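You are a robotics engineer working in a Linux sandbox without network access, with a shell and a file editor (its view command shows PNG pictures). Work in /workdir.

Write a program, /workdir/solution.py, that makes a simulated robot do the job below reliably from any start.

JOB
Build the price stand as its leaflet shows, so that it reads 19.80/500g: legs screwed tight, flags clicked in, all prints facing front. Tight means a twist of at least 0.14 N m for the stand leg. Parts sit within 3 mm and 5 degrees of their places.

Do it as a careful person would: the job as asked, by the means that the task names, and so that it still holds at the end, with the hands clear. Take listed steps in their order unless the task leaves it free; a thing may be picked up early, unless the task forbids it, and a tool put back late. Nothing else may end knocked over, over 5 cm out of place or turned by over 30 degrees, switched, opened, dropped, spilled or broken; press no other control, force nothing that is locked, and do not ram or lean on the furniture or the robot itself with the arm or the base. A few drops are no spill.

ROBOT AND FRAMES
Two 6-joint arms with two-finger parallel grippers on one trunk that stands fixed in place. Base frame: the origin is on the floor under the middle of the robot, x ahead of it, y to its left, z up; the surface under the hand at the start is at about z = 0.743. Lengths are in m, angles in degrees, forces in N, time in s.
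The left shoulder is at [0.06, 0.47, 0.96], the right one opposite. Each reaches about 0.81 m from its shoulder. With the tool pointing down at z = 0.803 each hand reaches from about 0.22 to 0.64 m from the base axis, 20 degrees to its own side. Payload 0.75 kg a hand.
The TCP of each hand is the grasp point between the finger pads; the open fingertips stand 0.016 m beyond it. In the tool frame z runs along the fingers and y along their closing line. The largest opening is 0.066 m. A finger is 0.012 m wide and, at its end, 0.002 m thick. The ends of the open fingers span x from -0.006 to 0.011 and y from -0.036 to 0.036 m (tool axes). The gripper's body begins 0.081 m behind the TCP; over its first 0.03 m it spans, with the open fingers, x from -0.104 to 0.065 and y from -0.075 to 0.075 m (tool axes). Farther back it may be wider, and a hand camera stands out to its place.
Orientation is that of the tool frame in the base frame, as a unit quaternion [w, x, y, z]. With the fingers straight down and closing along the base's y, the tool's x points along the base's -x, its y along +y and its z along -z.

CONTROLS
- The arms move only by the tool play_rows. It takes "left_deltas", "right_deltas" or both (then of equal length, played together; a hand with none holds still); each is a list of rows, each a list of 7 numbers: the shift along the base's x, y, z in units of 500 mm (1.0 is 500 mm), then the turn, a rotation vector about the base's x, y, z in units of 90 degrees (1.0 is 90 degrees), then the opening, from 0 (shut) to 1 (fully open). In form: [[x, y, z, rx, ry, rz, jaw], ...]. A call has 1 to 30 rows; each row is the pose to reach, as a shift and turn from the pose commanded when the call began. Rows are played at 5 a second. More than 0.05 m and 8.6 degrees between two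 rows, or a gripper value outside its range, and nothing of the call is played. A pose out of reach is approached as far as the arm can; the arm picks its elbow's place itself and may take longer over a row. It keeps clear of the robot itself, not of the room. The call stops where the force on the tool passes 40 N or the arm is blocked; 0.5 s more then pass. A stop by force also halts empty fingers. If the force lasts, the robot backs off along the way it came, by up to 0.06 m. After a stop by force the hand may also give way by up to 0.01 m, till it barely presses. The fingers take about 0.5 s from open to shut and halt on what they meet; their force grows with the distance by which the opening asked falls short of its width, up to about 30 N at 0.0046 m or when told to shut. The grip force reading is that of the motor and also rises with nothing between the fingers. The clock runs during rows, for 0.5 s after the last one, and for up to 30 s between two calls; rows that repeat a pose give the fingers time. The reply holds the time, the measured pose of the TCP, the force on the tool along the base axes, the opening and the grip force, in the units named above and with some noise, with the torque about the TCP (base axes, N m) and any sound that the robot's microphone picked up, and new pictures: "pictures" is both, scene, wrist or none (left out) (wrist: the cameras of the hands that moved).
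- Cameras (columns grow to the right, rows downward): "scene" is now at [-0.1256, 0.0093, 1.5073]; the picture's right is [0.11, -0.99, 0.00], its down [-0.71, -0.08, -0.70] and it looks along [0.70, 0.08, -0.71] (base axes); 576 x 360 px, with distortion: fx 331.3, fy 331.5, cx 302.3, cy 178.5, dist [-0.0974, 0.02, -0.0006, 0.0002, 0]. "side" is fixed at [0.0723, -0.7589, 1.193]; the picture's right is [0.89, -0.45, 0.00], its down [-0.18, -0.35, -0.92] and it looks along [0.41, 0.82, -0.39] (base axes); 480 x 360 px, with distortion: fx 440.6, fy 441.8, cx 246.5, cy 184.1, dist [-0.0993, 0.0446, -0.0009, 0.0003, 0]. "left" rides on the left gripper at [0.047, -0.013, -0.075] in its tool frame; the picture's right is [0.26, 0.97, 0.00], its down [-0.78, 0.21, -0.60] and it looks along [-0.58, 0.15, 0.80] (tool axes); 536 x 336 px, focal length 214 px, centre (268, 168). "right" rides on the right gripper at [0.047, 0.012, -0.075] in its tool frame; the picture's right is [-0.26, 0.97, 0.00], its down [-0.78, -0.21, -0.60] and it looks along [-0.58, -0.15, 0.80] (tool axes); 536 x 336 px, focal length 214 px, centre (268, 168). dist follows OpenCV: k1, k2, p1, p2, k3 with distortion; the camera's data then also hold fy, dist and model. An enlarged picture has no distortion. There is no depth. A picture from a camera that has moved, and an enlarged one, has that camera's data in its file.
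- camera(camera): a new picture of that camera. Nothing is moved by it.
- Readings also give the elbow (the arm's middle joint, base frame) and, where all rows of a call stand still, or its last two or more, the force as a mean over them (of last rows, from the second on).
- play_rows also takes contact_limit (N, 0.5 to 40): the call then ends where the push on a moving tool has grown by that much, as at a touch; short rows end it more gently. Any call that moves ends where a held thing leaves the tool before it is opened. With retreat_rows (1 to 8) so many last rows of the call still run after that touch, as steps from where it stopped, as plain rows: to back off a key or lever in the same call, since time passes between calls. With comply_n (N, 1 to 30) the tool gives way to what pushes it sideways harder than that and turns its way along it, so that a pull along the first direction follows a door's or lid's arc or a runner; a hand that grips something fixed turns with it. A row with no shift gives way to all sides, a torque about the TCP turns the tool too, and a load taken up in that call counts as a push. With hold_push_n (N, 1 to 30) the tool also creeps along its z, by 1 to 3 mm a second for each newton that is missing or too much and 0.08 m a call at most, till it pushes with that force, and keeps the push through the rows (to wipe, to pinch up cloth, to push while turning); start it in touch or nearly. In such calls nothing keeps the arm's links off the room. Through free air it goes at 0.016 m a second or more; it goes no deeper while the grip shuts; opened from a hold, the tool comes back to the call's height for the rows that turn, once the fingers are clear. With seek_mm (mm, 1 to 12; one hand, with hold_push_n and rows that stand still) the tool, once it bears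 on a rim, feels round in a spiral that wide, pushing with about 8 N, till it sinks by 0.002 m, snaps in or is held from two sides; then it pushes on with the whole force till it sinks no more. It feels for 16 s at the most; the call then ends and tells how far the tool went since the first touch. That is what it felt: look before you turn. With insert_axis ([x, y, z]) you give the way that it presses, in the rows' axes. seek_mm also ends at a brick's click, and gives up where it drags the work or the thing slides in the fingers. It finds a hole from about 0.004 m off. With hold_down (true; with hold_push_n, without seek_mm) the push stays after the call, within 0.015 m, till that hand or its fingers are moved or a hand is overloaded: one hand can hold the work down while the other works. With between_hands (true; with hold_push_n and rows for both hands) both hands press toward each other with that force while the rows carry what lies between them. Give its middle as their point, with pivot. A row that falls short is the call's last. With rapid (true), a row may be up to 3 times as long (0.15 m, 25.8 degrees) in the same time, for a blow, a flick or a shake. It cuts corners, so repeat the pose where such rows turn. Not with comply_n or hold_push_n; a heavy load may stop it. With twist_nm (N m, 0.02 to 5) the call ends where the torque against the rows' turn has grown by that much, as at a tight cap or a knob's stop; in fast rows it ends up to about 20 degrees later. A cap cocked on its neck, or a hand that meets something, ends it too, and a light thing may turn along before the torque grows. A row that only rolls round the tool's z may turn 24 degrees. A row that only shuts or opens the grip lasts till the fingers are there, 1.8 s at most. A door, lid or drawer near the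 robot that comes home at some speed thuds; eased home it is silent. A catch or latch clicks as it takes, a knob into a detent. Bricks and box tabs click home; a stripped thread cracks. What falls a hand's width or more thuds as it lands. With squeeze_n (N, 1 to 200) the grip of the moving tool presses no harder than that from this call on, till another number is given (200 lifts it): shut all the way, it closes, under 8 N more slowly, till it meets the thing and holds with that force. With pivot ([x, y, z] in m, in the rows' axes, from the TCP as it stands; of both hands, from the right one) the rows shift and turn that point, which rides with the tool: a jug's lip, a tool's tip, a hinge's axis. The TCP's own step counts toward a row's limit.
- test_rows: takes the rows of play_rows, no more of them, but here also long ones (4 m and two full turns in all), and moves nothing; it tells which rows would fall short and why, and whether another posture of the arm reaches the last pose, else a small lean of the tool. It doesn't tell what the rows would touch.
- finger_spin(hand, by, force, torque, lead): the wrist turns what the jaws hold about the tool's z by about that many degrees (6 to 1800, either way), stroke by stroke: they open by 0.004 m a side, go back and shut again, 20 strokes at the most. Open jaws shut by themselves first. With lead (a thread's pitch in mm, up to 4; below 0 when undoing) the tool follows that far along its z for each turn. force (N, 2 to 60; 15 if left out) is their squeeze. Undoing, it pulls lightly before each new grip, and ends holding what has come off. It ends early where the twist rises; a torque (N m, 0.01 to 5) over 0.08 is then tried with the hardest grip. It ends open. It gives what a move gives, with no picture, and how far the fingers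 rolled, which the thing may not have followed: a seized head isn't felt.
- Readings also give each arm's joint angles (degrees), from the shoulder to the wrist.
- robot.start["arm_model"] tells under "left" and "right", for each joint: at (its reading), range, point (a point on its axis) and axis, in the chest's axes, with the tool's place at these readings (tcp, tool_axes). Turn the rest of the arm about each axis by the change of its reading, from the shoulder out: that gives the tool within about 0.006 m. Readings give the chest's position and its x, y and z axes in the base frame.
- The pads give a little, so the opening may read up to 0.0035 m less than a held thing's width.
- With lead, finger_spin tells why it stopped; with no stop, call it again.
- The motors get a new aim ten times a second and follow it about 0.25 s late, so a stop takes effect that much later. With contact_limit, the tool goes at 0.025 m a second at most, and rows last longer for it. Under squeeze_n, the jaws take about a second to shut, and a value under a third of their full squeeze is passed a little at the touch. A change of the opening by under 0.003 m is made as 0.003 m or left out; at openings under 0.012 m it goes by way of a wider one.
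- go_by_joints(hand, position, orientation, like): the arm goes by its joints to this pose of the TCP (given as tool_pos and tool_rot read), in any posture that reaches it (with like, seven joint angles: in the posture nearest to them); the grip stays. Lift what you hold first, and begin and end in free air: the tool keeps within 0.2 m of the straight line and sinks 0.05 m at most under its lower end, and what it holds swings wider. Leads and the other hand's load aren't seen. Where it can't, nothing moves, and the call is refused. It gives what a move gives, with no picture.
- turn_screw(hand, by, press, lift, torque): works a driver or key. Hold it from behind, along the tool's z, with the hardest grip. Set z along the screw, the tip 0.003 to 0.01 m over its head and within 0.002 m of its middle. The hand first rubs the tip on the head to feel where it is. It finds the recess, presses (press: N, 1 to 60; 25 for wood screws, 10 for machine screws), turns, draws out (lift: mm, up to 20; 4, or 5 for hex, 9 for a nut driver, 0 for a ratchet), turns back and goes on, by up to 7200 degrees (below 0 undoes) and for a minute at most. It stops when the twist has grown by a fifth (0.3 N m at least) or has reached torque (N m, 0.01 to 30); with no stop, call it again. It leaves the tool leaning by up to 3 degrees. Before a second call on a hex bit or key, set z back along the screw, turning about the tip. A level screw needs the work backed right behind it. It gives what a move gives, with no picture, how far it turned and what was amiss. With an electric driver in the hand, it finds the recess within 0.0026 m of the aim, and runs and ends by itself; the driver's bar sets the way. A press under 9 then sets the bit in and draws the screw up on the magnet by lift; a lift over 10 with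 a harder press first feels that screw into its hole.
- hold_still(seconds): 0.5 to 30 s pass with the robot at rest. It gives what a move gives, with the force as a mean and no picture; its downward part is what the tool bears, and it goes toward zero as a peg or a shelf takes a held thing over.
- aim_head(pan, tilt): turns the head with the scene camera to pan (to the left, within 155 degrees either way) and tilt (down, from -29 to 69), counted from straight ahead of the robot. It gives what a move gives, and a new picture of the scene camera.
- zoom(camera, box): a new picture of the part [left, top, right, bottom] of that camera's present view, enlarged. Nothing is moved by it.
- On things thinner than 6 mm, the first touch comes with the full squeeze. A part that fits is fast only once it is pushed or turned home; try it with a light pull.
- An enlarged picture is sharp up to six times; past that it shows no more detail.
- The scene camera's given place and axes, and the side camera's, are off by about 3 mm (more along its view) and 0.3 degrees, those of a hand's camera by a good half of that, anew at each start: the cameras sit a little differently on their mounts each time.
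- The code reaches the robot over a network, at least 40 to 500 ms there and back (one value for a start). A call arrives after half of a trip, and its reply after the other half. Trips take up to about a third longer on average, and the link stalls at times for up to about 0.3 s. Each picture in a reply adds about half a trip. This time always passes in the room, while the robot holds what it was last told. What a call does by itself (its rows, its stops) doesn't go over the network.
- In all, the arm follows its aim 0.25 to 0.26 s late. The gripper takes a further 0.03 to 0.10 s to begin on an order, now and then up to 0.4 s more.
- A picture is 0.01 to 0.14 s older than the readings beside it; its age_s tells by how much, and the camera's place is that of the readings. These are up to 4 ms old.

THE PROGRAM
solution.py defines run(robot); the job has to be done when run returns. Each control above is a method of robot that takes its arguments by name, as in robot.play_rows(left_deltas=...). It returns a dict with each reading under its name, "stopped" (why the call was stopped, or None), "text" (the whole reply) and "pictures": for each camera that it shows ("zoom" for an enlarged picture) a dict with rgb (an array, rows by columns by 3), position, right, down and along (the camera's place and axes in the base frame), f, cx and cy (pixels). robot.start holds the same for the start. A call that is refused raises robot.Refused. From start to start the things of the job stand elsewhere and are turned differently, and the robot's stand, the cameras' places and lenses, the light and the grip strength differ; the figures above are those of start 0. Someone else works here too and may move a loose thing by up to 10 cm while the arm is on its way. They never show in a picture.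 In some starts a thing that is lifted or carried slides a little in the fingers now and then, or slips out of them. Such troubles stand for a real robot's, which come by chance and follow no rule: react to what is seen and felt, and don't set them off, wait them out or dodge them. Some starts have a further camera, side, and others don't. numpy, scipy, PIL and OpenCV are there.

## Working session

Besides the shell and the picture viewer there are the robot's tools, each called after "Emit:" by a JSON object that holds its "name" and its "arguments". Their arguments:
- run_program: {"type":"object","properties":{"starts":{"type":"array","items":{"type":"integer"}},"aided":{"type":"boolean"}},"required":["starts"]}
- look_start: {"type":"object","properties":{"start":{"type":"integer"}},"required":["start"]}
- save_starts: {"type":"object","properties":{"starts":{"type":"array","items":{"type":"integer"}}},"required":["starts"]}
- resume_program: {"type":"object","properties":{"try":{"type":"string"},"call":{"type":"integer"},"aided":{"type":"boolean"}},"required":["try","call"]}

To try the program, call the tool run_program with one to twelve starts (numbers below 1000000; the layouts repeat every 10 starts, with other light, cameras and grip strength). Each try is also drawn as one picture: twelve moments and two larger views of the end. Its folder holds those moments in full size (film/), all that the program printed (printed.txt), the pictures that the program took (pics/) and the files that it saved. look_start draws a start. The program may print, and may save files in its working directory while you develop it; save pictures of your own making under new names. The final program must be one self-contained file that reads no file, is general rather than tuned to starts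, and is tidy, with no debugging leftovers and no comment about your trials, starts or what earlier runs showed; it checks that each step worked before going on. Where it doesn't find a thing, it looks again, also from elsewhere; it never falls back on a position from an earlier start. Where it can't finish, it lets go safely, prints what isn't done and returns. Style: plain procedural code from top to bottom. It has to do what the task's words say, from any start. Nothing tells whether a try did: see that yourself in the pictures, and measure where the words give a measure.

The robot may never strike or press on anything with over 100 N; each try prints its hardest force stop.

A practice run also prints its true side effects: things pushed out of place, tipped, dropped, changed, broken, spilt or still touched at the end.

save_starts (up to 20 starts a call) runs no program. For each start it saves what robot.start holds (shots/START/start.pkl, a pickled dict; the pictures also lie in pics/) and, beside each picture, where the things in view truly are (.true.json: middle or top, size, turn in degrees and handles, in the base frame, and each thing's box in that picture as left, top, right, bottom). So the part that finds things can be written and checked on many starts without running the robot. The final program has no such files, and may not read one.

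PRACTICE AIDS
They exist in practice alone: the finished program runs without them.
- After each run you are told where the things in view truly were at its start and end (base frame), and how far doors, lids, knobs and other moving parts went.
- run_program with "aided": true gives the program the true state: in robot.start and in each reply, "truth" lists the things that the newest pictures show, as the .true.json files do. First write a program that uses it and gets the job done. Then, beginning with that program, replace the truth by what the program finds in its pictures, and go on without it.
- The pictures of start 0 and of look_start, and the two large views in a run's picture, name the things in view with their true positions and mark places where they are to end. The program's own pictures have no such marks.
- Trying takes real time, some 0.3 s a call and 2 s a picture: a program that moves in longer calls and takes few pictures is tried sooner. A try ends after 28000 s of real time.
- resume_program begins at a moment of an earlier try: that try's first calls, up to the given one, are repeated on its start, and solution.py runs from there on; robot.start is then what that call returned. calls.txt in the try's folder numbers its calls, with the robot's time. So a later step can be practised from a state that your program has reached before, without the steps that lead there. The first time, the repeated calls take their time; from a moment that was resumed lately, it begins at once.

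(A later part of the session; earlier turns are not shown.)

View /workdir/tmp/s.png

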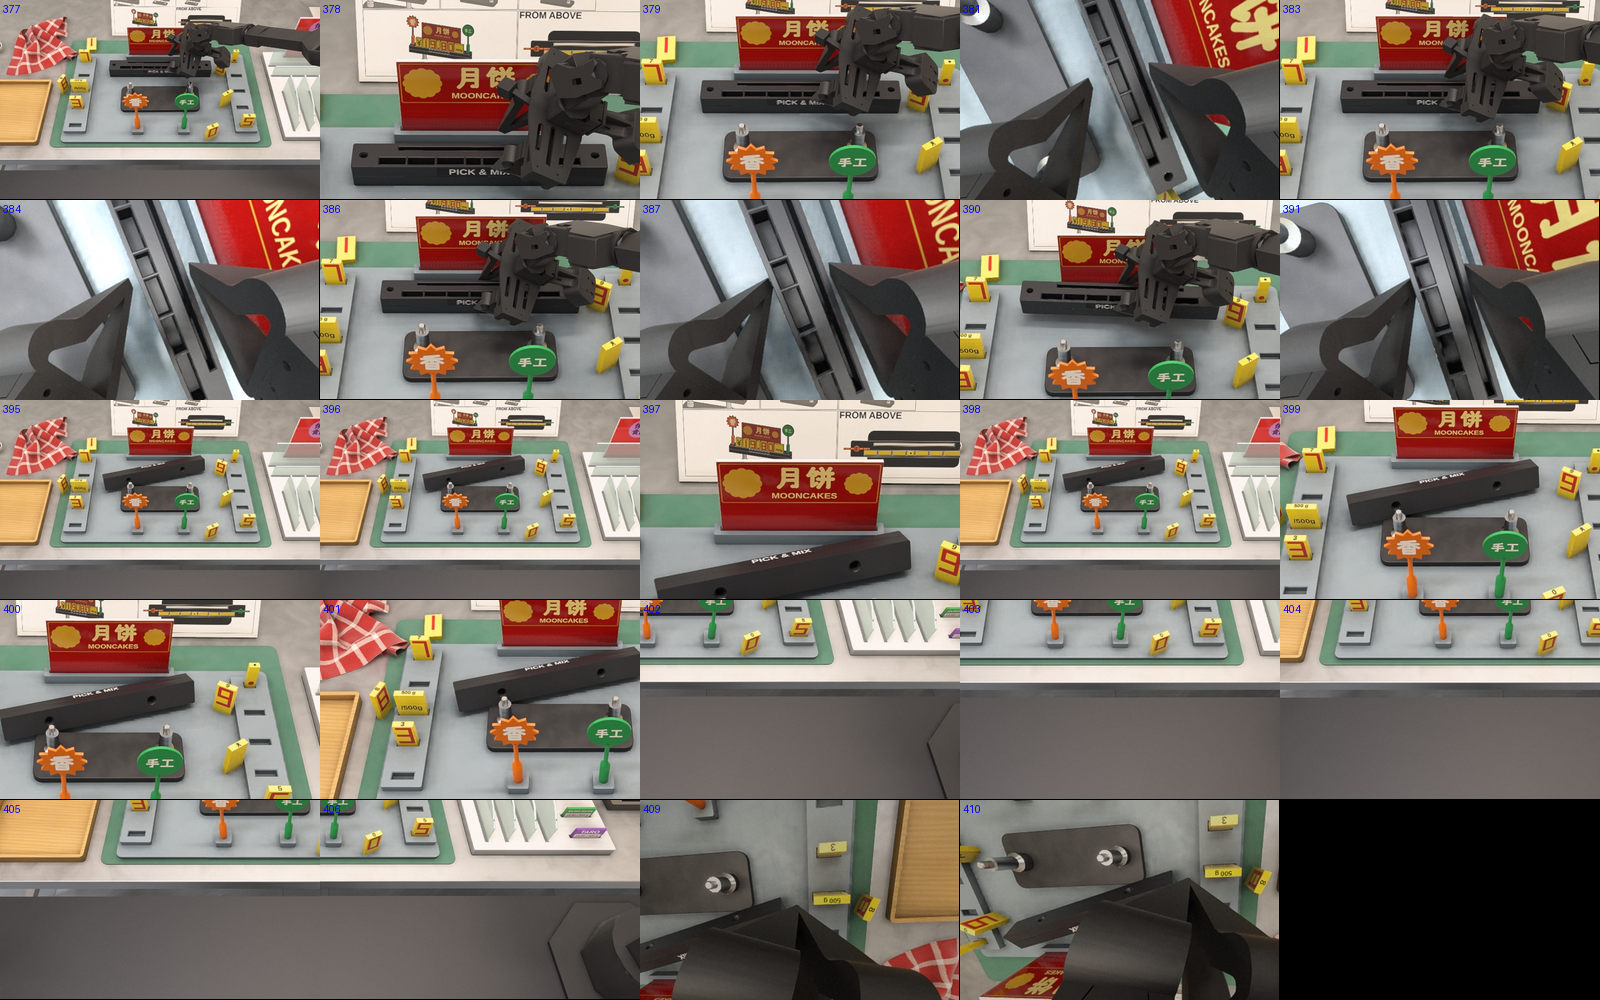

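View /workdir/tmp/b.png

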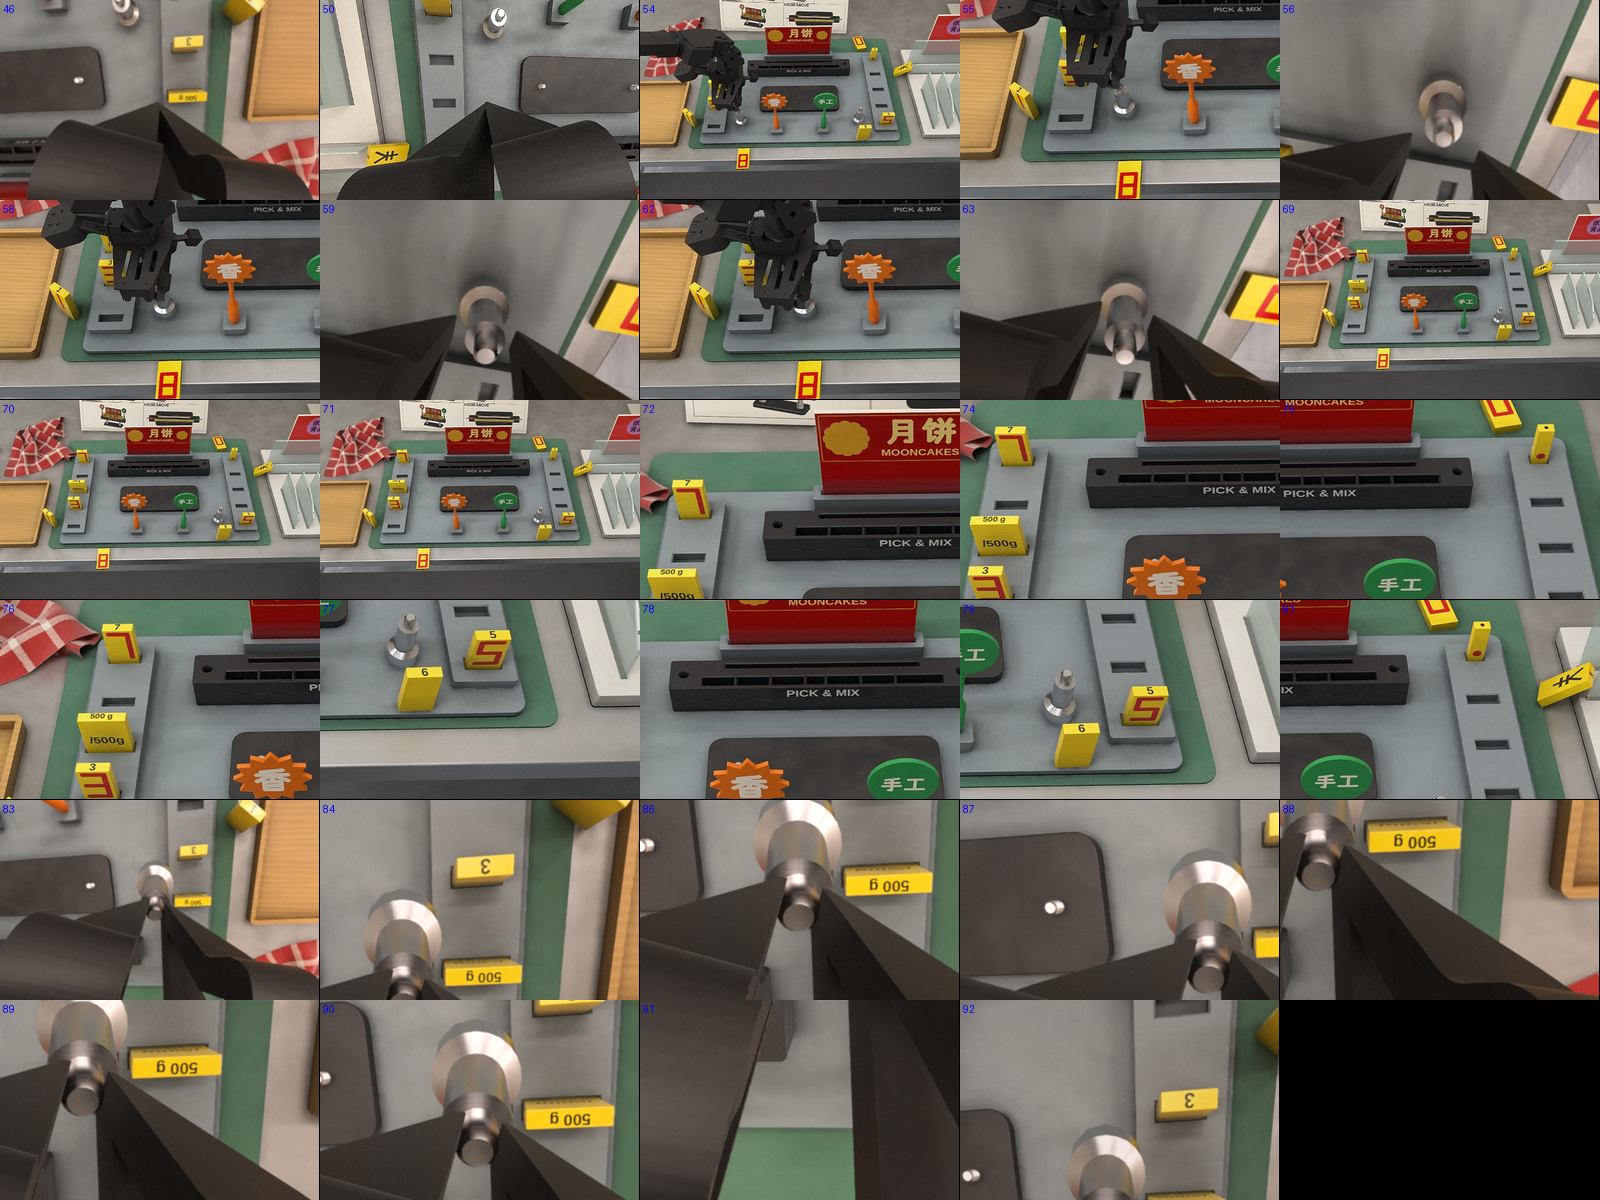

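```bash
cd /workdir; sed -n 1,262p src/p1.py
```

```text
"""Builds the price stand of the leaflet so that it reads 19.80/500g.

Lengths are in mm. Poses are 4 x 4 matrices in the frame of the work board: its origin is the
middle of the board's top, x points away from the robot, y to the left and z up.
"""
import cv2
import numpy as np
from scipy.optimize import linear_sum_assignment
from scipy.spatial.transform import Rotation

DEG = np.pi / 180
EX, EY, EZ = np.eye(3)
HANDS = ("left", "right")
OTHER = {"left": "right", "right": "left"}
SIDE = {"left": 1, "right": -1}
rng = np.random.default_rng(0)


# ---------------------------------------------------------------------------- poses

def unit(v):
    return v / np.maximum(np.linalg.norm(v, axis=-1, keepdims=True), 1e-12)


def rot(v):
    v = np.array(v, float)
    return Rotation.from_rotvec(v.reshape(-1, 3)).as_matrix().reshape(v.shape[:-1] + (3, 3))


def rotvec(R):
    return Rotation.from_matrix(R.reshape(-1, 3, 3)).as_rotvec().reshape(R.shape[:-2] + (3,))


def pose(p=(0, 0, 0), R=np.eye(3)):
    p = np.asarray(p, float)
    T = np.zeros(np.broadcast_shapes(p.shape[:-1], R.shape[:-2]) + (4, 4))
    T[..., :3, :3], T[..., :3, 3], T[..., 3, 3] = R, p, 1
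    return T


def turn(axis, angle):
    return pose(R=rot(np.multiply.outer(angle, axis)))


def up(height):
    return pose(np.multiply.outer(height, EZ))


def inv(T):
    R = np.swapaxes(T[..., :3, :3], -1, -2)
    return pose(-(R @ T[..., :3, 3:])[..., 0], R)


def apply(T, points):
    points = np.asarray(points, float)
    shift = T[..., :3, 3] if points.ndim == 1 else T[..., None, :3, 3]
    return points @ np.swapaxes(T[..., :3, :3], -1, -2) + shift


def twist(d, centre=np.zeros(3)):
    """The motion that turns by d[3:] about the centre and shifts by d[:3]."""
    d = np.asarray(d, float)
    return pose(centre + d[..., :3], rot(d[..., 3:])) @ pose(-centre)


def between(A, B, centre):
    """The shift of the centre and the turn that take pose A to pose B."""
    M = B @ inv(A)
    return np.concatenate([apply(M, centre) - centre, rotvec(M[..., :3, :3])], -1)


def adjoint(T):
    R = T[:3, :3]
    return np.block([[R, np.cross(T[:3, 3], R.T).T], [np.zeros((3, 3)), R]])


def angle(R):
    return np.arccos(np.clip((np.trace(R[..., :3, :3], axis1=-2, axis2=-1) - 1) / 2, -1, 1))


# ---------------------------------------------------------------------------- shapes
# An edge sample is a row of point, tangent and the normals of the two faces that meet there.
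# A box is (x0, x1, y0, y1, z0, z1). A lathe is (x, y, [(radius, z), ...]) from the bottom up.

def line(a, b, n1, n2):
    a, b = np.array(a, float), np.array(b, float)
    length = np.linalg.norm(b - a)
    count = max(1, round(length - 1.5))
    part = (0.75 + (np.arange(count) + 0.5) / count * (length - 1.5)) / length
    return np.c_[a + part[:, None] * (b - a), np.tile(np.r_[unit(b - a), n1, n2], (count, 1))]


def arc(centre, radius, start, end, n1, n2):
    """Each normal is given by its outward and its upward part."""
    count = max(2, int(radius * (end - start)))
    a = start + (np.arange(count) + 0.5) / count * (end - start)
    out = np.c_[np.cos(a), np.sin(a), 0 * a]
    return np.c_[centre + radius * out, np.cross(EZ, out),
                 n1[0] * out + n1[1] * EZ, n2[0] * out + n2[1] * EZ]


def rim(x0, x1, y0, y1, z, radius=0, face=1, hole=False):
    r, top = radius, face * EZ
    edges = [line((x, y0 + r, z), (x, y1 - r, z), top, top if hole else s * EX)
             for x, s in ((x0, -1), (x1, 1))]
    edges += [line((x0 + r, y, z), (x1 - r, y, z), top, top if hole else s * EY)
              for y, s in ((y0, -1), (y1, 1))]
    corners = ((x1 - r, y1 - r), (x0 + r, y1 - r), (x0 + r, y0 + r), (x1 - r, y0 + r))
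    if radius > 2:
        edges += [arc(c + (z,), r, k * np.pi / 2, (k + 1) * np.pi / 2, (0, face), (1, 0))
                  for k, c in enumerate(corners)]
    return np.vstack(edges)


def block(x0, x1, y0, y1, z0, z1, radius=0):
    edges = [rim(x0, x1, y0, y1, z1, radius), rim(x0, x1, y0, y1, z0, radius, -1)]
    if radius == 0:
        edges += [line((x, y, z0), (x, y, z1), s * EX, t * EY)
                  for x, s in ((x0, -1), (x1, 1)) for y, t in ((y0, -1), (y1, 1))]
    return np.vstack(edges)


def plate(outline, half):
    """The edges of both faces of an upright plate with this outline in y and z."""
    edges = []
    for a, b in zip(outline, np.roll(outline, -1, 0)):
        out = unit(np.array([0, b[1] - a[1], a[0] - b[0]]))
        edges += [line((s * half, *a), (s * half, *b), s * EX, out) for s in (-1, 1)]
    return np.vstack(edges)


def make_shape(edges, boxes, lathes=(), colour=None):
    """Boxes hold the whole part, for collisions; cores lie inside it and hide its own edges."""
    edges, boxes = list(edges), [np.array(b, float) for b in boxes]
    cores = [b + np.tile([0.8, -0.8], 3) for b in boxes]
    for x, y, profile in lathes:
        profile = np.array(profile, float)
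        steps = np.diff(np.r_[[(0, profile[0, 1])], profile, [(0, profile[-1, 1])]], axis=0)
        normals = unit(steps[:, ::-1] * (1, -1))
        for (r, z), n1, n2 in zip(profile, normals, normals[1:]):
            bend = n1[0] * n2[1] - n1[1] * n2[0]
            if bend < 0:
                n1 = n2 = (1, 0)
            if abs(bend) > 0.3:
                edges.append(arc((x, y, z), r, 0, 2 * np.pi, n1, n2))
        for (r0, z0), (r1, z1) in zip(profile, profile[1:]):
            if z1 > z0:
                r, c = max(r0, r1), 0.7 * min(r0, r1)
                boxes.append(np.array([x - r, x + r, y - r, y + r, z0, z1]))
                cores.append(np.array([x - c, x + c, y - c, y + c, z0, z1 - 0.5]))
    boxes = np.array(boxes)
    low, high = boxes[:, ::2].min(0), boxes[:, 1::2].max(0)
    corners = np.array([(x, y, z) for x in (low[0], high[0]) for y in (low[1], high[1])
                        for z in (low[2], high[2])])
    return dict(edges=np.vstack(edges), boxes=boxes, cores=np.array(cores), lathes=lathes,
                colour=colour, corners=corners, centre=(low + high) / 2,
                radius=float(np.linalg.norm(high - low) / 2))


def limbs(lathes, eye):
    """The outlines of turned parts as they are seen from the eye."""
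    edges = [np.zeros((0, 12))]
    for x, y, profile in lathes:
        bearing, distance = np.arctan2(eye[1] - y, eye[0] - x), np.hypot(eye[0] - x, eye[1] - y)
        for (r0, z0), (r1, z1) in zip(profile, profile[1:]):
            if r0 == r1 and distance > 2 * r0:
                for a in bearing + np.array([-1, 1]) * np.arccos(r0 / distance):
                    out = np.array([np.cos(a), np.sin(a), 0])
                    foot = (x, y, 0) + r0 * out
                    edges.append(line(foot + z0 * EZ, foot + z1 * EZ, unit(eye - foot), out))
    return np.vstack(edges)


MAT_TOP, TABLE_TOP = -8.0, -11.0
FOOT_TOP, STUD_TOP, STUD_Y = 12.0, 24.0, 80.0
LEG_SHOULDER, LEG_TOP = 50.0, 63.0
RAIL_TOP, POCKET_DEPTH, SLOT_DEPTH, PIN_LENGTH = 34.0, 14.2, 14.2, 12.0
POCKET_X, SLOT_X, HOLE_Y = -9.0, 11.0, 136.0
POCKETS = {"yuan": (102, 30), "one": (68, 30), "nine": (34, 30), "point": (7, 16),
           "eight": (-20, 30), "zero": (-54, 30), "weight": (-95, 44)}
RACK_SLOTS = [(x, y) for x in range(-116, 117, 58) for y in (-225, 225)]


def board_shape():
    fixtures = [((-135, 136, y - 29, y + 29, 0, 11.8), 2) for y in (-225.4, 225.4)]
    fixtures += [((-140, -110, y - 15, y + 15, 0, 16), 4) for y in (-60, 60)]
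    fixtures += [((129.5, 150.5, -105, 105, 0, 17.8), 3)]
    edges = [rim(-160, 160, -260, 260, 0, 12), rim(-170, 230, -290, 290, MAT_TOP, 16)]
    edges += [block(*box, radius) for box, radius in fixtures]
    edges += [rim(x - 6, x + 6, y - 16, y + 16, 11.8, hole=True) for x, y in RACK_SLOTS]
    slabs = [(-160, 160, -260, 260, -40, 0), (-170, 230, -290, 290, -40, MAT_TOP)]
    return make_shape(edges, slabs + [box for box, _ in fixtures])


def foot_shape():
    stud = [(4, FOOT_TOP), (4, STUD_TOP - 1), (3, STUD_TOP)]
    return make_shape([block(-42.5, 42.5, -110, 110, 0, 11.4, 15)],
                      [(-42.5, 42.5, -100, 100, 0, FOOT_TOP), (-33, 33, -110, 110, 0, FOOT_TOP)],
                      [(0, y, stud) for y in (-STUD_Y, STUD_Y)], "dark")


def leg_shape():
    profile = [(14, 0), (14, 16), (9, 20), (9, LEG_SHOULDER), (5, LEG_SHOULDER),
               (5, LEG_TOP - 2), (3.5, LEG_TOP)]
    return make_shape([], [], [(0, 0, profile)], "steel")


def rail_shape():
    box = (-19, 19, -150, 150, 0, RAIL_TOP)
    edges = [block(*box, 2), rim(SLOT_X - 3.1, SLOT_X + 3.1, -95.7, 95.7, RAIL_TOP, hole=True)]
    edges += [rim(POCKET_X - 5.7, POCKET_X + 5.7, y - w / 2 - 0.4, y + w / 2 + 0.4, RAIL_TOP,
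                  hole=True) for y, w in POCKETS.values()]
    edges += [arc((0, y, RAIL_TOP), 4.76, 0, 2 * np.pi, (0, 1), (0, 1)) for y in (-HOLE_Y, HOLE_Y)]
    return make_shape(edges, [box], colour="dark")


def tile_shape(width):
    box = (-5, 5, -width / 2, width / 2, -28, 28)
    return make_shape([block(*box)], [box], colour="yellow")


def card_shape():
    """The card with both sides of the thin gold line that runs round its print."""
    box, edges = (-2.5, 2.5, -95, 95, 0, 125), []
    for d in (-0.6, 0.6):
        edges += [line((-2.5, -90, z + d), (-2.5, 90, z + d), -EX, -EX) for z in (63, 122)]
        edges += [line((-2.5, y + d, 65), (-2.5, y + d, 120), -EX, -EX) for y in (-92, 92)]
    return make_shape([block(*box)] + edges, [box], colour="red")


def flag_shape(radii, colour):
    a = np.arange(len(radii)) * 2 * np.pi / len(radii)
    outline = np.c_[np.cos(a), np.sin(a)] * np.array(radii)[:, None] + (0, 112)
    r = max(radii)
    head = [(-2.5, 2.5, -r * w, r * w, 112 - r * h, 112 + r * h)
            for w, h in ((1, 0.45), (0.8, 0.8), (0.45, 1))]
    stem = [(3.5, -PIN_LENGTH), (4.5, 1.5 - PIN_LENGTH), (4.5, 0), (7, 0), (7, 39), (3, 46),
            (3, 112 - r)]
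    shape = make_shape([plate(outline, 2)], head, [(0, 0, stem)], colour)
    shape["cores"][:3] = (-1.2, 1.2, -15, 15, 97, 127)
    rounded = np.abs(shape["edges"][:, 2] - 43) < 10
    return dict(shape, edges=shape["edges"][~rounded])


SHAPES = {
    "board": board_shape(), "foot": foot_shape(), "leg": leg_shape(), "rail": rail_shape(),
    "star": flag_shape([30.7, 23] * 12, "orange"), "round": flag_shape([28] * 40, "green"),
    "card": card_shape(), **{f"tile{width}": tile_shape(width) for width in (16, 30, 44)},
}
# The rest of the workplace: table, leaflets, the tray side, and the bin with its walls and sign.
SURROUNDINGS = np.array([(-215, 600, -900, 900, -80, TABLE_TOP), (420, 600, -900, 900, -40, 900),
                         (255, 600, -275, 900, -40, 330), (250, 600, -900, -510, -40, 330),
                         (-150, 600, 345, 900, -40, 60), (-165, 55, 320, 900, -40, 9),
                         (-150, 160, -900, -322, -40, 7), (-135, 5, -900, -345, -40, 86),
                         (59, 69, -900, -331, -40, 48), (100, 108, -900, -329, -40, 100),
                         (137, 149, -900, -376, -40, 166), (-200, 600, -900, -590, -40, 90)], float)
# The robot's own deck with the margin that the arms keep from it, in the base frame.
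DECK = np.array([(-300, 184, -630, 630, 600, 845)], float)


# ---------------------------------------------------------------------------- the arms
```

```bash
cd /workdir; grep -h -A1 "left the tool" runs/0[2-6]*/log.txt | grep -o "open [0-9.]*" | tr '\n' ' '; sed -n 86,470p src/p2.py
```

```text
open 0.0 open 0.0 open 0.0 open 0.0 open 0.0 open 0.0 open 0.0 open 0.0 open 0.0 open 0.0 open 0.0 open 0.0 open 46.9 open 0.0 def put_part(name, kind, T, spread, parent="board", axes=None):
    add_node(name, parent, inv(where(parent)) @ T)
    parts.setdefault(name, {}).update(kind=kind, lost=False, seated=False)
    loosen(name, spread, axes)


def drop_part(name):
    for child in [n for n in nodes if parent_of(n) == name]:
        hang(child, "board")
    drop_node(name)
    parts.pop(name, None)


def known(name):
    """Tells whether a part has been found, and neither it nor what it sits on is lost."""
    if name == "board" or name in HANDS:
        return True
    return name in parts and not parts[name]["lost"] and known(parent_of(name))


def parent_of(name):
    return nodes[name]["parent"] if name in nodes else None


def held(name):
    return parent_of(name) in HANDS


def is_loose(name):
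    """Tells whether a part stands or lies about, neither held nor in a holder."""
    return name not in ("board", "foot") and not held(name) and not parts[name]["seated"]


def hang(name, parent):
    """Lets a part move with another node from now on."""
    (T, A), (P, B), at = frame(name), frame(parent), nodes[name]["at"]
    M = np.eye(6 * NODE_LIMIT)
    M[at] = adjoint(inv(T)) @ (A - B)
    state["cov"] = M @ state["cov"] @ M.T
    nodes[name].update(parent=parent, T=inv(P) @ T)


def relative(name, other, centre):
    (T, A), (C, B) = frame(name), frame(other)
    return T, C, adjoint(pose(-centre)) @ (A - B)


def doubt(name, other, centre):
    A = relative(name, other, centre)[2]
    return A @ state["cov"] @ A.T


def absorb(name, other, centre, seen, info, pull=np.zeros(6)):
    """Takes in a measurement of one node's pose in the frame of another."""
    moved = np.zeros(6 * NODE_LIMIT)
    for _ in range(2):
        T, C, A = relative(name, other, centre)
        spread = state["cov"] @ A.T
        gain = spread @ np.linalg.inv(np.eye(6) + info @ A @ spread)
        step = gain @ (pull + info @ (between(T, C @ seen, centre) + A @ moved)) - moved
        moved += step
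        for node in nodes.values():
            d = step[node["at"]]
            node["T"] = node["T"] + d if "arm" in node else node["T"] @ twist(d)
    cov = state["cov"] - gain @ info @ spread.T
    state["cov"] = (cov + cov.T) / 2


def pin_down(name, parent, place, seated):
    """Takes in that a part has been left at a place: in a holder, or else loose on something."""
    kind = parts[name]["kind"]
    hang(name, parent)
    if seated:
        T = where(parent) @ place
        put_part(name, kind, T, PLAY[kind], parent, heel(kind, T))
        parts[name]["seated"] = True
    else:
        loosen(name, LOOSE * (1, 1, 3, 3, 3, 2))
        absorb(name, parent, middle(name), place, np.diag(LYING ** -2.0))


def note_joints(hand, q):
    """Takes new joint readings; what was learnt about their noise fades as the hand moves."""
    arm, frames = arms[hand], links(hand, q)
    if "q" in arm:
        moved = np.abs(q - arm["q"]).max() / DEG
        keep = np.exp(-moved / 5) * (1 - 0.2 * min(moved / 0.2, 1))
        node, cov = nodes[hand], state["cov"]
        node["T"] = twist(keep * between(np.eye(4), node["T"], np.zeros(3)))
        cov[node["at"]] *= keep
        cov[:, node["at"]] *= keep
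        cov[node["at"], node["at"]] += np.diag((1 - keep ** 2) * READING_NOISE ** 2)
        at = nodes[hand + " joints"]["at"]
        cov[at, at] += np.eye(6) * moved * (0.002 * DEG) ** 2
    arm.update(q=q, bent=q + FLEX * weight_torques(hand, frames))


def read_pose(reply, hand):
    R = Rotation.from_quat(np.roll(reply[hand + "_tool_rot"], -1)).as_matrix()
    return pose(1000 * np.array(reply[hand + "_tool_pos"]), R)


def note(reply):
    """Takes in the readings of a reply; tool pose and joint angles together are the finest."""
    state["reply"] = reply
    state["snaps"] += reply.get("text", "").count("snap")
    for hand in HANDS:
        q = np.radians(np.delete(reply[hand + "_joint angles"], 2))
        frames, T = links(hand, q), read_pose(reply, hand)
        weights = 0.0006 / np.repeat([0.12, 0.0007], 3)
        J = weights[:, None] * adjoint(pose(-T[:3, 3])) @ jacobian(hand, frames)
        miss = weights * between(frames[6], T, T[:3, 3])
        note_joints(hand, q + np.linalg.solve(J.T @ J + np.eye(6), J.T @ miss))
        arms[hand]["opening"] = 1000 * reply[hand + "_gripper_width"]
    return reply


def camera_pose(picture):
    R = Rotation.from_matrix(np.c_[picture["right"], picture["down"], picture["along"]])
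    return pose(1000 * np.array(picture["position"]), R.as_matrix())


def begin(robot):
    """Sets the filter up from the first readings, with the board's place still open."""
    for table in (state, nodes, parts, arms):
        table.clear()
    state.update(robot=robot, cov=np.zeros((6 * NODE_LIMIT,) * 2), lens={}, snaps=0, knocks=0,
                 daring=False)
    parts["board"] = dict(kind="board", lost=False, seated=False)
    add_node("base", "board", np.eye(4))
    for hand in HANDS:
        arms[hand] = dict(jaw=FULL_OPENING, held=None, command=None, aim=None, trim=np.zeros(6))
    note(robot.start)
    for hand in HANDS:
        picture, camera = robot.start["pictures"][hand], hand + " camera"
        state["lens"][camera] = picture
        add_node(hand + " joints", "base", np.zeros(6))
        nodes[hand + " joints"]["arm"] = hand
        at = nodes[hand + " joints"]["at"]
        state["cov"][at, at] = np.diag(np.radians([0.8, 0.5, 0.5, 2, 2, 2.5]) ** 2)
        add_node(hand, hand + " joints", np.eye(4))
        loosen(hand, READING_NOISE, where(hand))
        add_node(camera, hand, inv(read_pose(robot.start, hand)) @ camera_pose(picture))
        loosen(camera, LOOSE * np.repeat([2.5, 0.25], 3), where(camera))


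def note_fixed_camera(name, picture):
    state["lens"][name] = picture
    add_node(name, "base", camera_pose(picture))
    loosen(name, LOOSE * np.array([3.5, 3.5, 6, 0.35, 0.35, 0.35]), where(name))


# ---------------------------------------------------------------------------- solids

def placed_boxes(T, boxes):
    """Boxes as their inverse poses and half sizes."""
    low, high = boxes[:, ::2], boxes[:, 1::2]
    return list(zip(inv(T @ pose((low + high) / 2)), (high - low) / 2))


def solids(without=()):
    return [box for name in parts if name not in without
            for box in placed_boxes(where(name), shape_of(name)["boxes"])]


def screens(name=None):
    """The solids that may hide a part from a camera."""
    return solids([other for other in parts if other == name or not known(other)])


def true_links(hand, q):
    base = where("base")
    return [base @ T for T in links(hand, q + joint_error(hand))]


def joint_error(hand):
    return nodes[hand + " joints"]["T"] + arms[hand]["bent"] - arms[hand]["q"]


def robot_balls(hands=HANDS):
    both = [arm_balls(true_links(h, arms[h]["q"]), hand_balls(h, arms[h]["opening"]))
            for h in hands]
    return np.vstack([middles for middles, _ in both]), np.hstack([radii for _, radii in both])


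def hidden(points, eye, boxes, balls=None, grow=0.0):
    """Tells for each point whether a box or a ball lies between it and the eye."""
    rays = eye - points
    length = np.linalg.norm(rays, axis=1)
    rays /= length[:, None]
    out = np.zeros(len(points), bool)

    def passes(middles, radii):
        along = rays @ middles.T - (rays * points).sum(1)[:, None]
        reach = np.clip(along, 0, length[:, None])
        square = (middles ** 2).sum(1) - 2 * points @ middles.T + (points ** 2).sum(1)[:, None]
        return square - reach * (2 * along - reach) < radii ** 2

    if boxes:
        poses, halves = np.array([T for T, _ in boxes]), np.array([h for _, h in boxes]) + grow
        i, j = np.nonzero(passes(inv(poses)[:, :3, 3], np.linalg.norm(halves, axis=1)))
        start = np.einsum("nij,nj->ni", poses[j, :3, :3], points[i]) + poses[j, :3, 3]
        way = np.einsum("nij,nj->ni", poses[j, :3, :3], rays[i]) + 1e-12
        mid, span = -start / way, halves[j] / np.abs(way)
        enter, leave = (mid - span).max(1), (mid + span).min(1)
        out[i[np.maximum(enter, 0.3) < np.minimum(leave, length[i])]] = True
    if balls is not None:
        middles, radii = balls
        away = np.linalg.norm(middles - eye, axis=1) > radii + 15
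        out |= passes(middles[away], 1.1 * radii[away] + 1.2).any(1)
    return out


# ---------------------------------------------------------------------------- pictures

def project(view, points):
    """Pixel places and depths of points in a view without distortion."""
    c = apply(inv(view["T"]), points)
    depth = np.maximum(c[..., 2:], 1)
    return view["f"] * c[..., :2] / depth + (view["cx"] - 0.5, view["cy"] - 0.5), depth[..., 0]


def pixels_per_mm(view, point):
    return view["f"] / np.linalg.norm(view["T"][:3, 3] - point, axis=-1)


def in_frame(view, pixels, border=4):
    size = np.array(view["rgb"].shape[1::-1])
    return ((pixels > border) & (pixels < size - 1 - border)).all(-1)


def lens_pixels(camera, points):
    """Where points lie in the camera's own whole picture."""
    lens = state["lens"][camera]
    c = apply(inv(where(camera)), points)
    xy = np.clip(c[:, :2] / np.maximum(c[:, 2:], 1), -1.5, 1.5)
    k1, k2 = lens.get("dist", (0, 0))[:2]
    r2 = (xy ** 2).sum(1, keepdims=True)
    return lens["f"] * xy * (1 + k1 * r2 + k2 * r2 ** 2) + (lens["cx"], lens["cy"])


def snap(camera, box):
    reply = state["robot"].zoom(camera=camera.split()[0], box=[int(b) for b in box])
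    return make_view(camera, reply["pictures"]["zoom"])


def make_view(camera, picture):
    view = {key: picture[key] for key in ("rgb", "f", "cx", "cy")}
    tones = cv2.GaussianBlur(np.sqrt(view["rgb"].astype(np.float32) + 4), (0, 0), 0.7)
    grain = np.median(np.linalg.norm(tones[::3, 2:] - tones[::3, :-2], axis=2)) / 2
    view.update(camera=camera, T=where(camera), tones=tones, grain=grain, fields={},
                balls=robot_balls())
    return view


def box_round(camera, points, most=6.0, border=6):
    """The part of a camera's picture that holds the points, enlarged at most so many times."""
    size = np.array(state["lens"][camera]["rgb"].shape[1::-1])
    pixels = np.clip(lens_pixels(camera, points), 0, size)
    low, high = pixels.min(0) - border, pixels.max(0) + border
    half = size / 2 * np.clip(((high - low) / size).max(), 1 / most, 1)
    centre = np.clip((low + high) / 2, half, size - half)
    return np.round(np.r_[centre - half, centre + half])


def sample(image, pixels, border=cv2.BORDER_REPLICATE):
    flat = pixels.reshape(-1, 2).astype(np.float32)
    rows = np.pad(flat, ((0, 256 - len(flat) % 256), (0, 0))).reshape(-1, 256, 2)
    values = cv2.remap(image, rows, None, cv2.INTER_LINEAR, borderMode=border)
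    channels = image.shape[2:]
    return values.reshape((-1,) + channels)[:len(flat)].reshape(pixels.shape[:-1] + channels)


def edge_field(view, blur):
    """How strongly and in which direction each pixel lies on an edge, spread by a blur."""
    fields = view["fields"]
    if not fields:
        smooth = cv2.GaussianBlur(view["tones"], (0, 0), 0.6)
        gx, gy = (cv2.Sobel(smooth, cv2.CV_32F, *d) / 8 for d in ((1, 0), (0, 1)))
        xx, yy, xy = (gx * gx).sum(2), (gy * gy).sum(2), (gx * gy).sum(2)
        power, bearing = xx + yy, np.arctan2(2 * xy, xx - yy) / 2
        pixels = np.indices(power.shape, np.float32)[::-1].transpose(1, 2, 0)
        across = np.dstack([np.cos(bearing), np.sin(bearing)])
        crest = power >= np.maximum(sample(power, pixels + across), sample(power, pixels - across))
        fields[0] = np.dstack([xx - yy, 2 * xy]) * (crest / (power + 0.15 ** 2))[..., None]
    if blur not in fields:
        field = 2.5 * blur * cv2.GaussianBlur(fields[0], (0, 0), blur)
        fields[blur] = field / np.maximum(np.hypot(field[..., :1], field[..., 1:]), 1)
    return fields[blur]


def edge_agreement(view, pixels, tangents, blur):
    field = sample(edge_field(view, blur), pixels, cv2.BORDER_CONSTANT)
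    tx, ty = tangents[..., 0], tangents[..., 1]
    return field[..., 0] * (ty * ty - tx * tx) - field[..., 1] * 2 * tx * ty


def seen_edges(view, shape, T, boxes, most=320, balls=True):
    """The edge samples of a shape at pose T that the view shows, in the board's frame."""
    eye = apply(inv(T), view["T"][:3, 3])
    edges = np.vstack([shape["edges"], limbs(shape["lathes"], eye)])
    toward = unit(eye - edges[:, :3])
    facing = np.einsum("nij,nj->ni", edges[:, 6:].reshape(-1, 2, 3), toward)
    flat = (edges[:, 6:9] * edges[:, 9:]).sum(1) > 0.99
    end_on = np.abs((toward * edges[:, 3:6]).sum(1)) >= 0.95
    edges = edges[(facing.max(1) > 0.08 + 0.2 * flat) & ~end_on]
    edges = np.c_[apply(T, edges[:, :3]),
                  (edges[:, 3:].reshape(-1, 3) @ T[:3, :3].T).reshape(-1, 9)]
    pixels, depth = project(view, edges[:, :3])
    keep = in_frame(view, pixels) & (depth > 15)
    edges, pixels = edges[keep], pixels[keep]
    if len(edges) > 1:
        run = np.cumsum(np.minimum(np.linalg.norm(np.diff(pixels, axis=0), axis=1), 6))
        edges = edges[np.unique(run // max(2.5, run[-1] / most / 1.5), return_index=True)[1]]
    eye = view["T"][:3, 3]
    edges = edges[~hidden(edges[:, :3], eye, placed_boxes(T, shape["cores"]))]
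    return edges[~hidden(edges[:, :3], eye, boxes, view["balls"] if balls else None, 0.2)]


def edge_lines(view, edges, centre):
    """Pixels and outward normals of edge samples, and how the pixels move with a twist."""
    points, R = edges[:, :3], view["T"][:3, :3]
    pixels, depth = project(view, points)
    slope = (pixels + 0.5 - (view["cx"], view["cy"])) / view["f"]
    G = (R.T[:2] - slope[:, :, None] * R[:, 2]) * (view["f"] / depth)[:, None, None]
    tangents = unit(np.einsum("nij,nj->ni", G, edges[:, 3:6]))
    normals = tangents[:, ::-1] * (1, -1)
    outward = np.einsum("ni,nij,nj->n", normals, G, edges[:, 6:9] + edges[:, 9:])
    normals *= np.where(outward < 0, -1, 1)[:, None]
    return pixels, normals, np.concatenate([G, np.cross((points - centre)[:, None], G)], 2)


def nearest_edges(view, pixels, normals, spread):
    """How far along each normal the likeliest edge lies, and its strength."""
    steps = np.arange(-int(2 * spread) - 3, int(2 * spread) + 4)
    across = pixels[:, None] + steps[:, None] * normals[:, None]
    along = (normals[:, ::-1] * (1, -1))[:, None]
    tones = sum(sample(view["tones"], across + k * along) for k in (-3, -1.5, 0, 1.5, 3)) / 5
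    slope = np.linalg.norm(tones[:, 2:] - tones[:, :-2], axis=2) / 2
    a, b, c = slope[:, :-2], slope[:, 1:-1], slope[:, 2:]
    steps = steps[2:-2]
    score = ((b >= a) & (b > c) & (b > max(0.05, 1.5 * view["grain"]))) * np.sqrt(np.minimum(b, 1))
    score = score * np.exp(-0.5 * (steps / spread) ** 2)
    best = (np.arange(len(pixels)), score.argmax(1))
    a, b, c = a[best], b[best], c[best]
    shift = steps[best[1]] + 0.5 * (a - c) / np.minimum(a - 2 * b + c, -1e-6)
    return np.where(score[best] > 0, shift, 9), np.where(score[best] > 0, b, 0)


def search(score, mean, cov, rounds=6, count=500):
    """Narrows a cloud of guesses down to the best; score also gets the cloud's covariance."""
    weights = np.linspace(1, 0.1, 20) ** 2
    for k in range(rounds):
        values, axes = np.linalg.eigh(cov)
        noise = rng.standard_normal((count * (3 if k == 0 else 1), len(mean)))
        guesses = mean + (noise * np.sqrt(np.maximum(values, 0))) @ axes.T
        best = guesses[np.argsort(-score(guesses, cov))[:20]]
        mean, cov = weights @ best / weights.sum(), np.cov(best.T) + 0.1 * cov
    return mean


def power_of_two(blur):
    return float(np.clip(2 ** round(np.log2(blur + 0.01)), 1, 8))


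def pixel_spread(J, cov):
    return np.sqrt(np.median(np.einsum("nij,jk,nik->n", J, cov, J)))


def fit_edges(views, shape, T, centre, prior, boxes, balls=True, finest=0.08):
    """Moves a shape from pose T onto its edges in the views, within a prior about the centre."""
    def edges_at(d):
        found = [(v, seen_edges(v, shape, twist(d, centre) @ T, boxes, balls=balls)) for v in views]
        return [(v, edges) for v, edges in found if len(edges) >= 8]

    def lines_at(d):
        M = twist(d, centre) @ inv(twist(listed, centre))
        return [(v, *edge_lines(v, np.c_[apply(M, e[:, :3]), e[:, 3:]], centre + d[:3]))
                for v, e in shown]

    def score(guesses, cov):
        total = 0
        for view, pixels, normals, J in lines:
            k = slice(None, None, 1 + len(pixels) * len(lines) // 260)
            blur = power_of_two(pixel_spread(J, cov) / 6)
```

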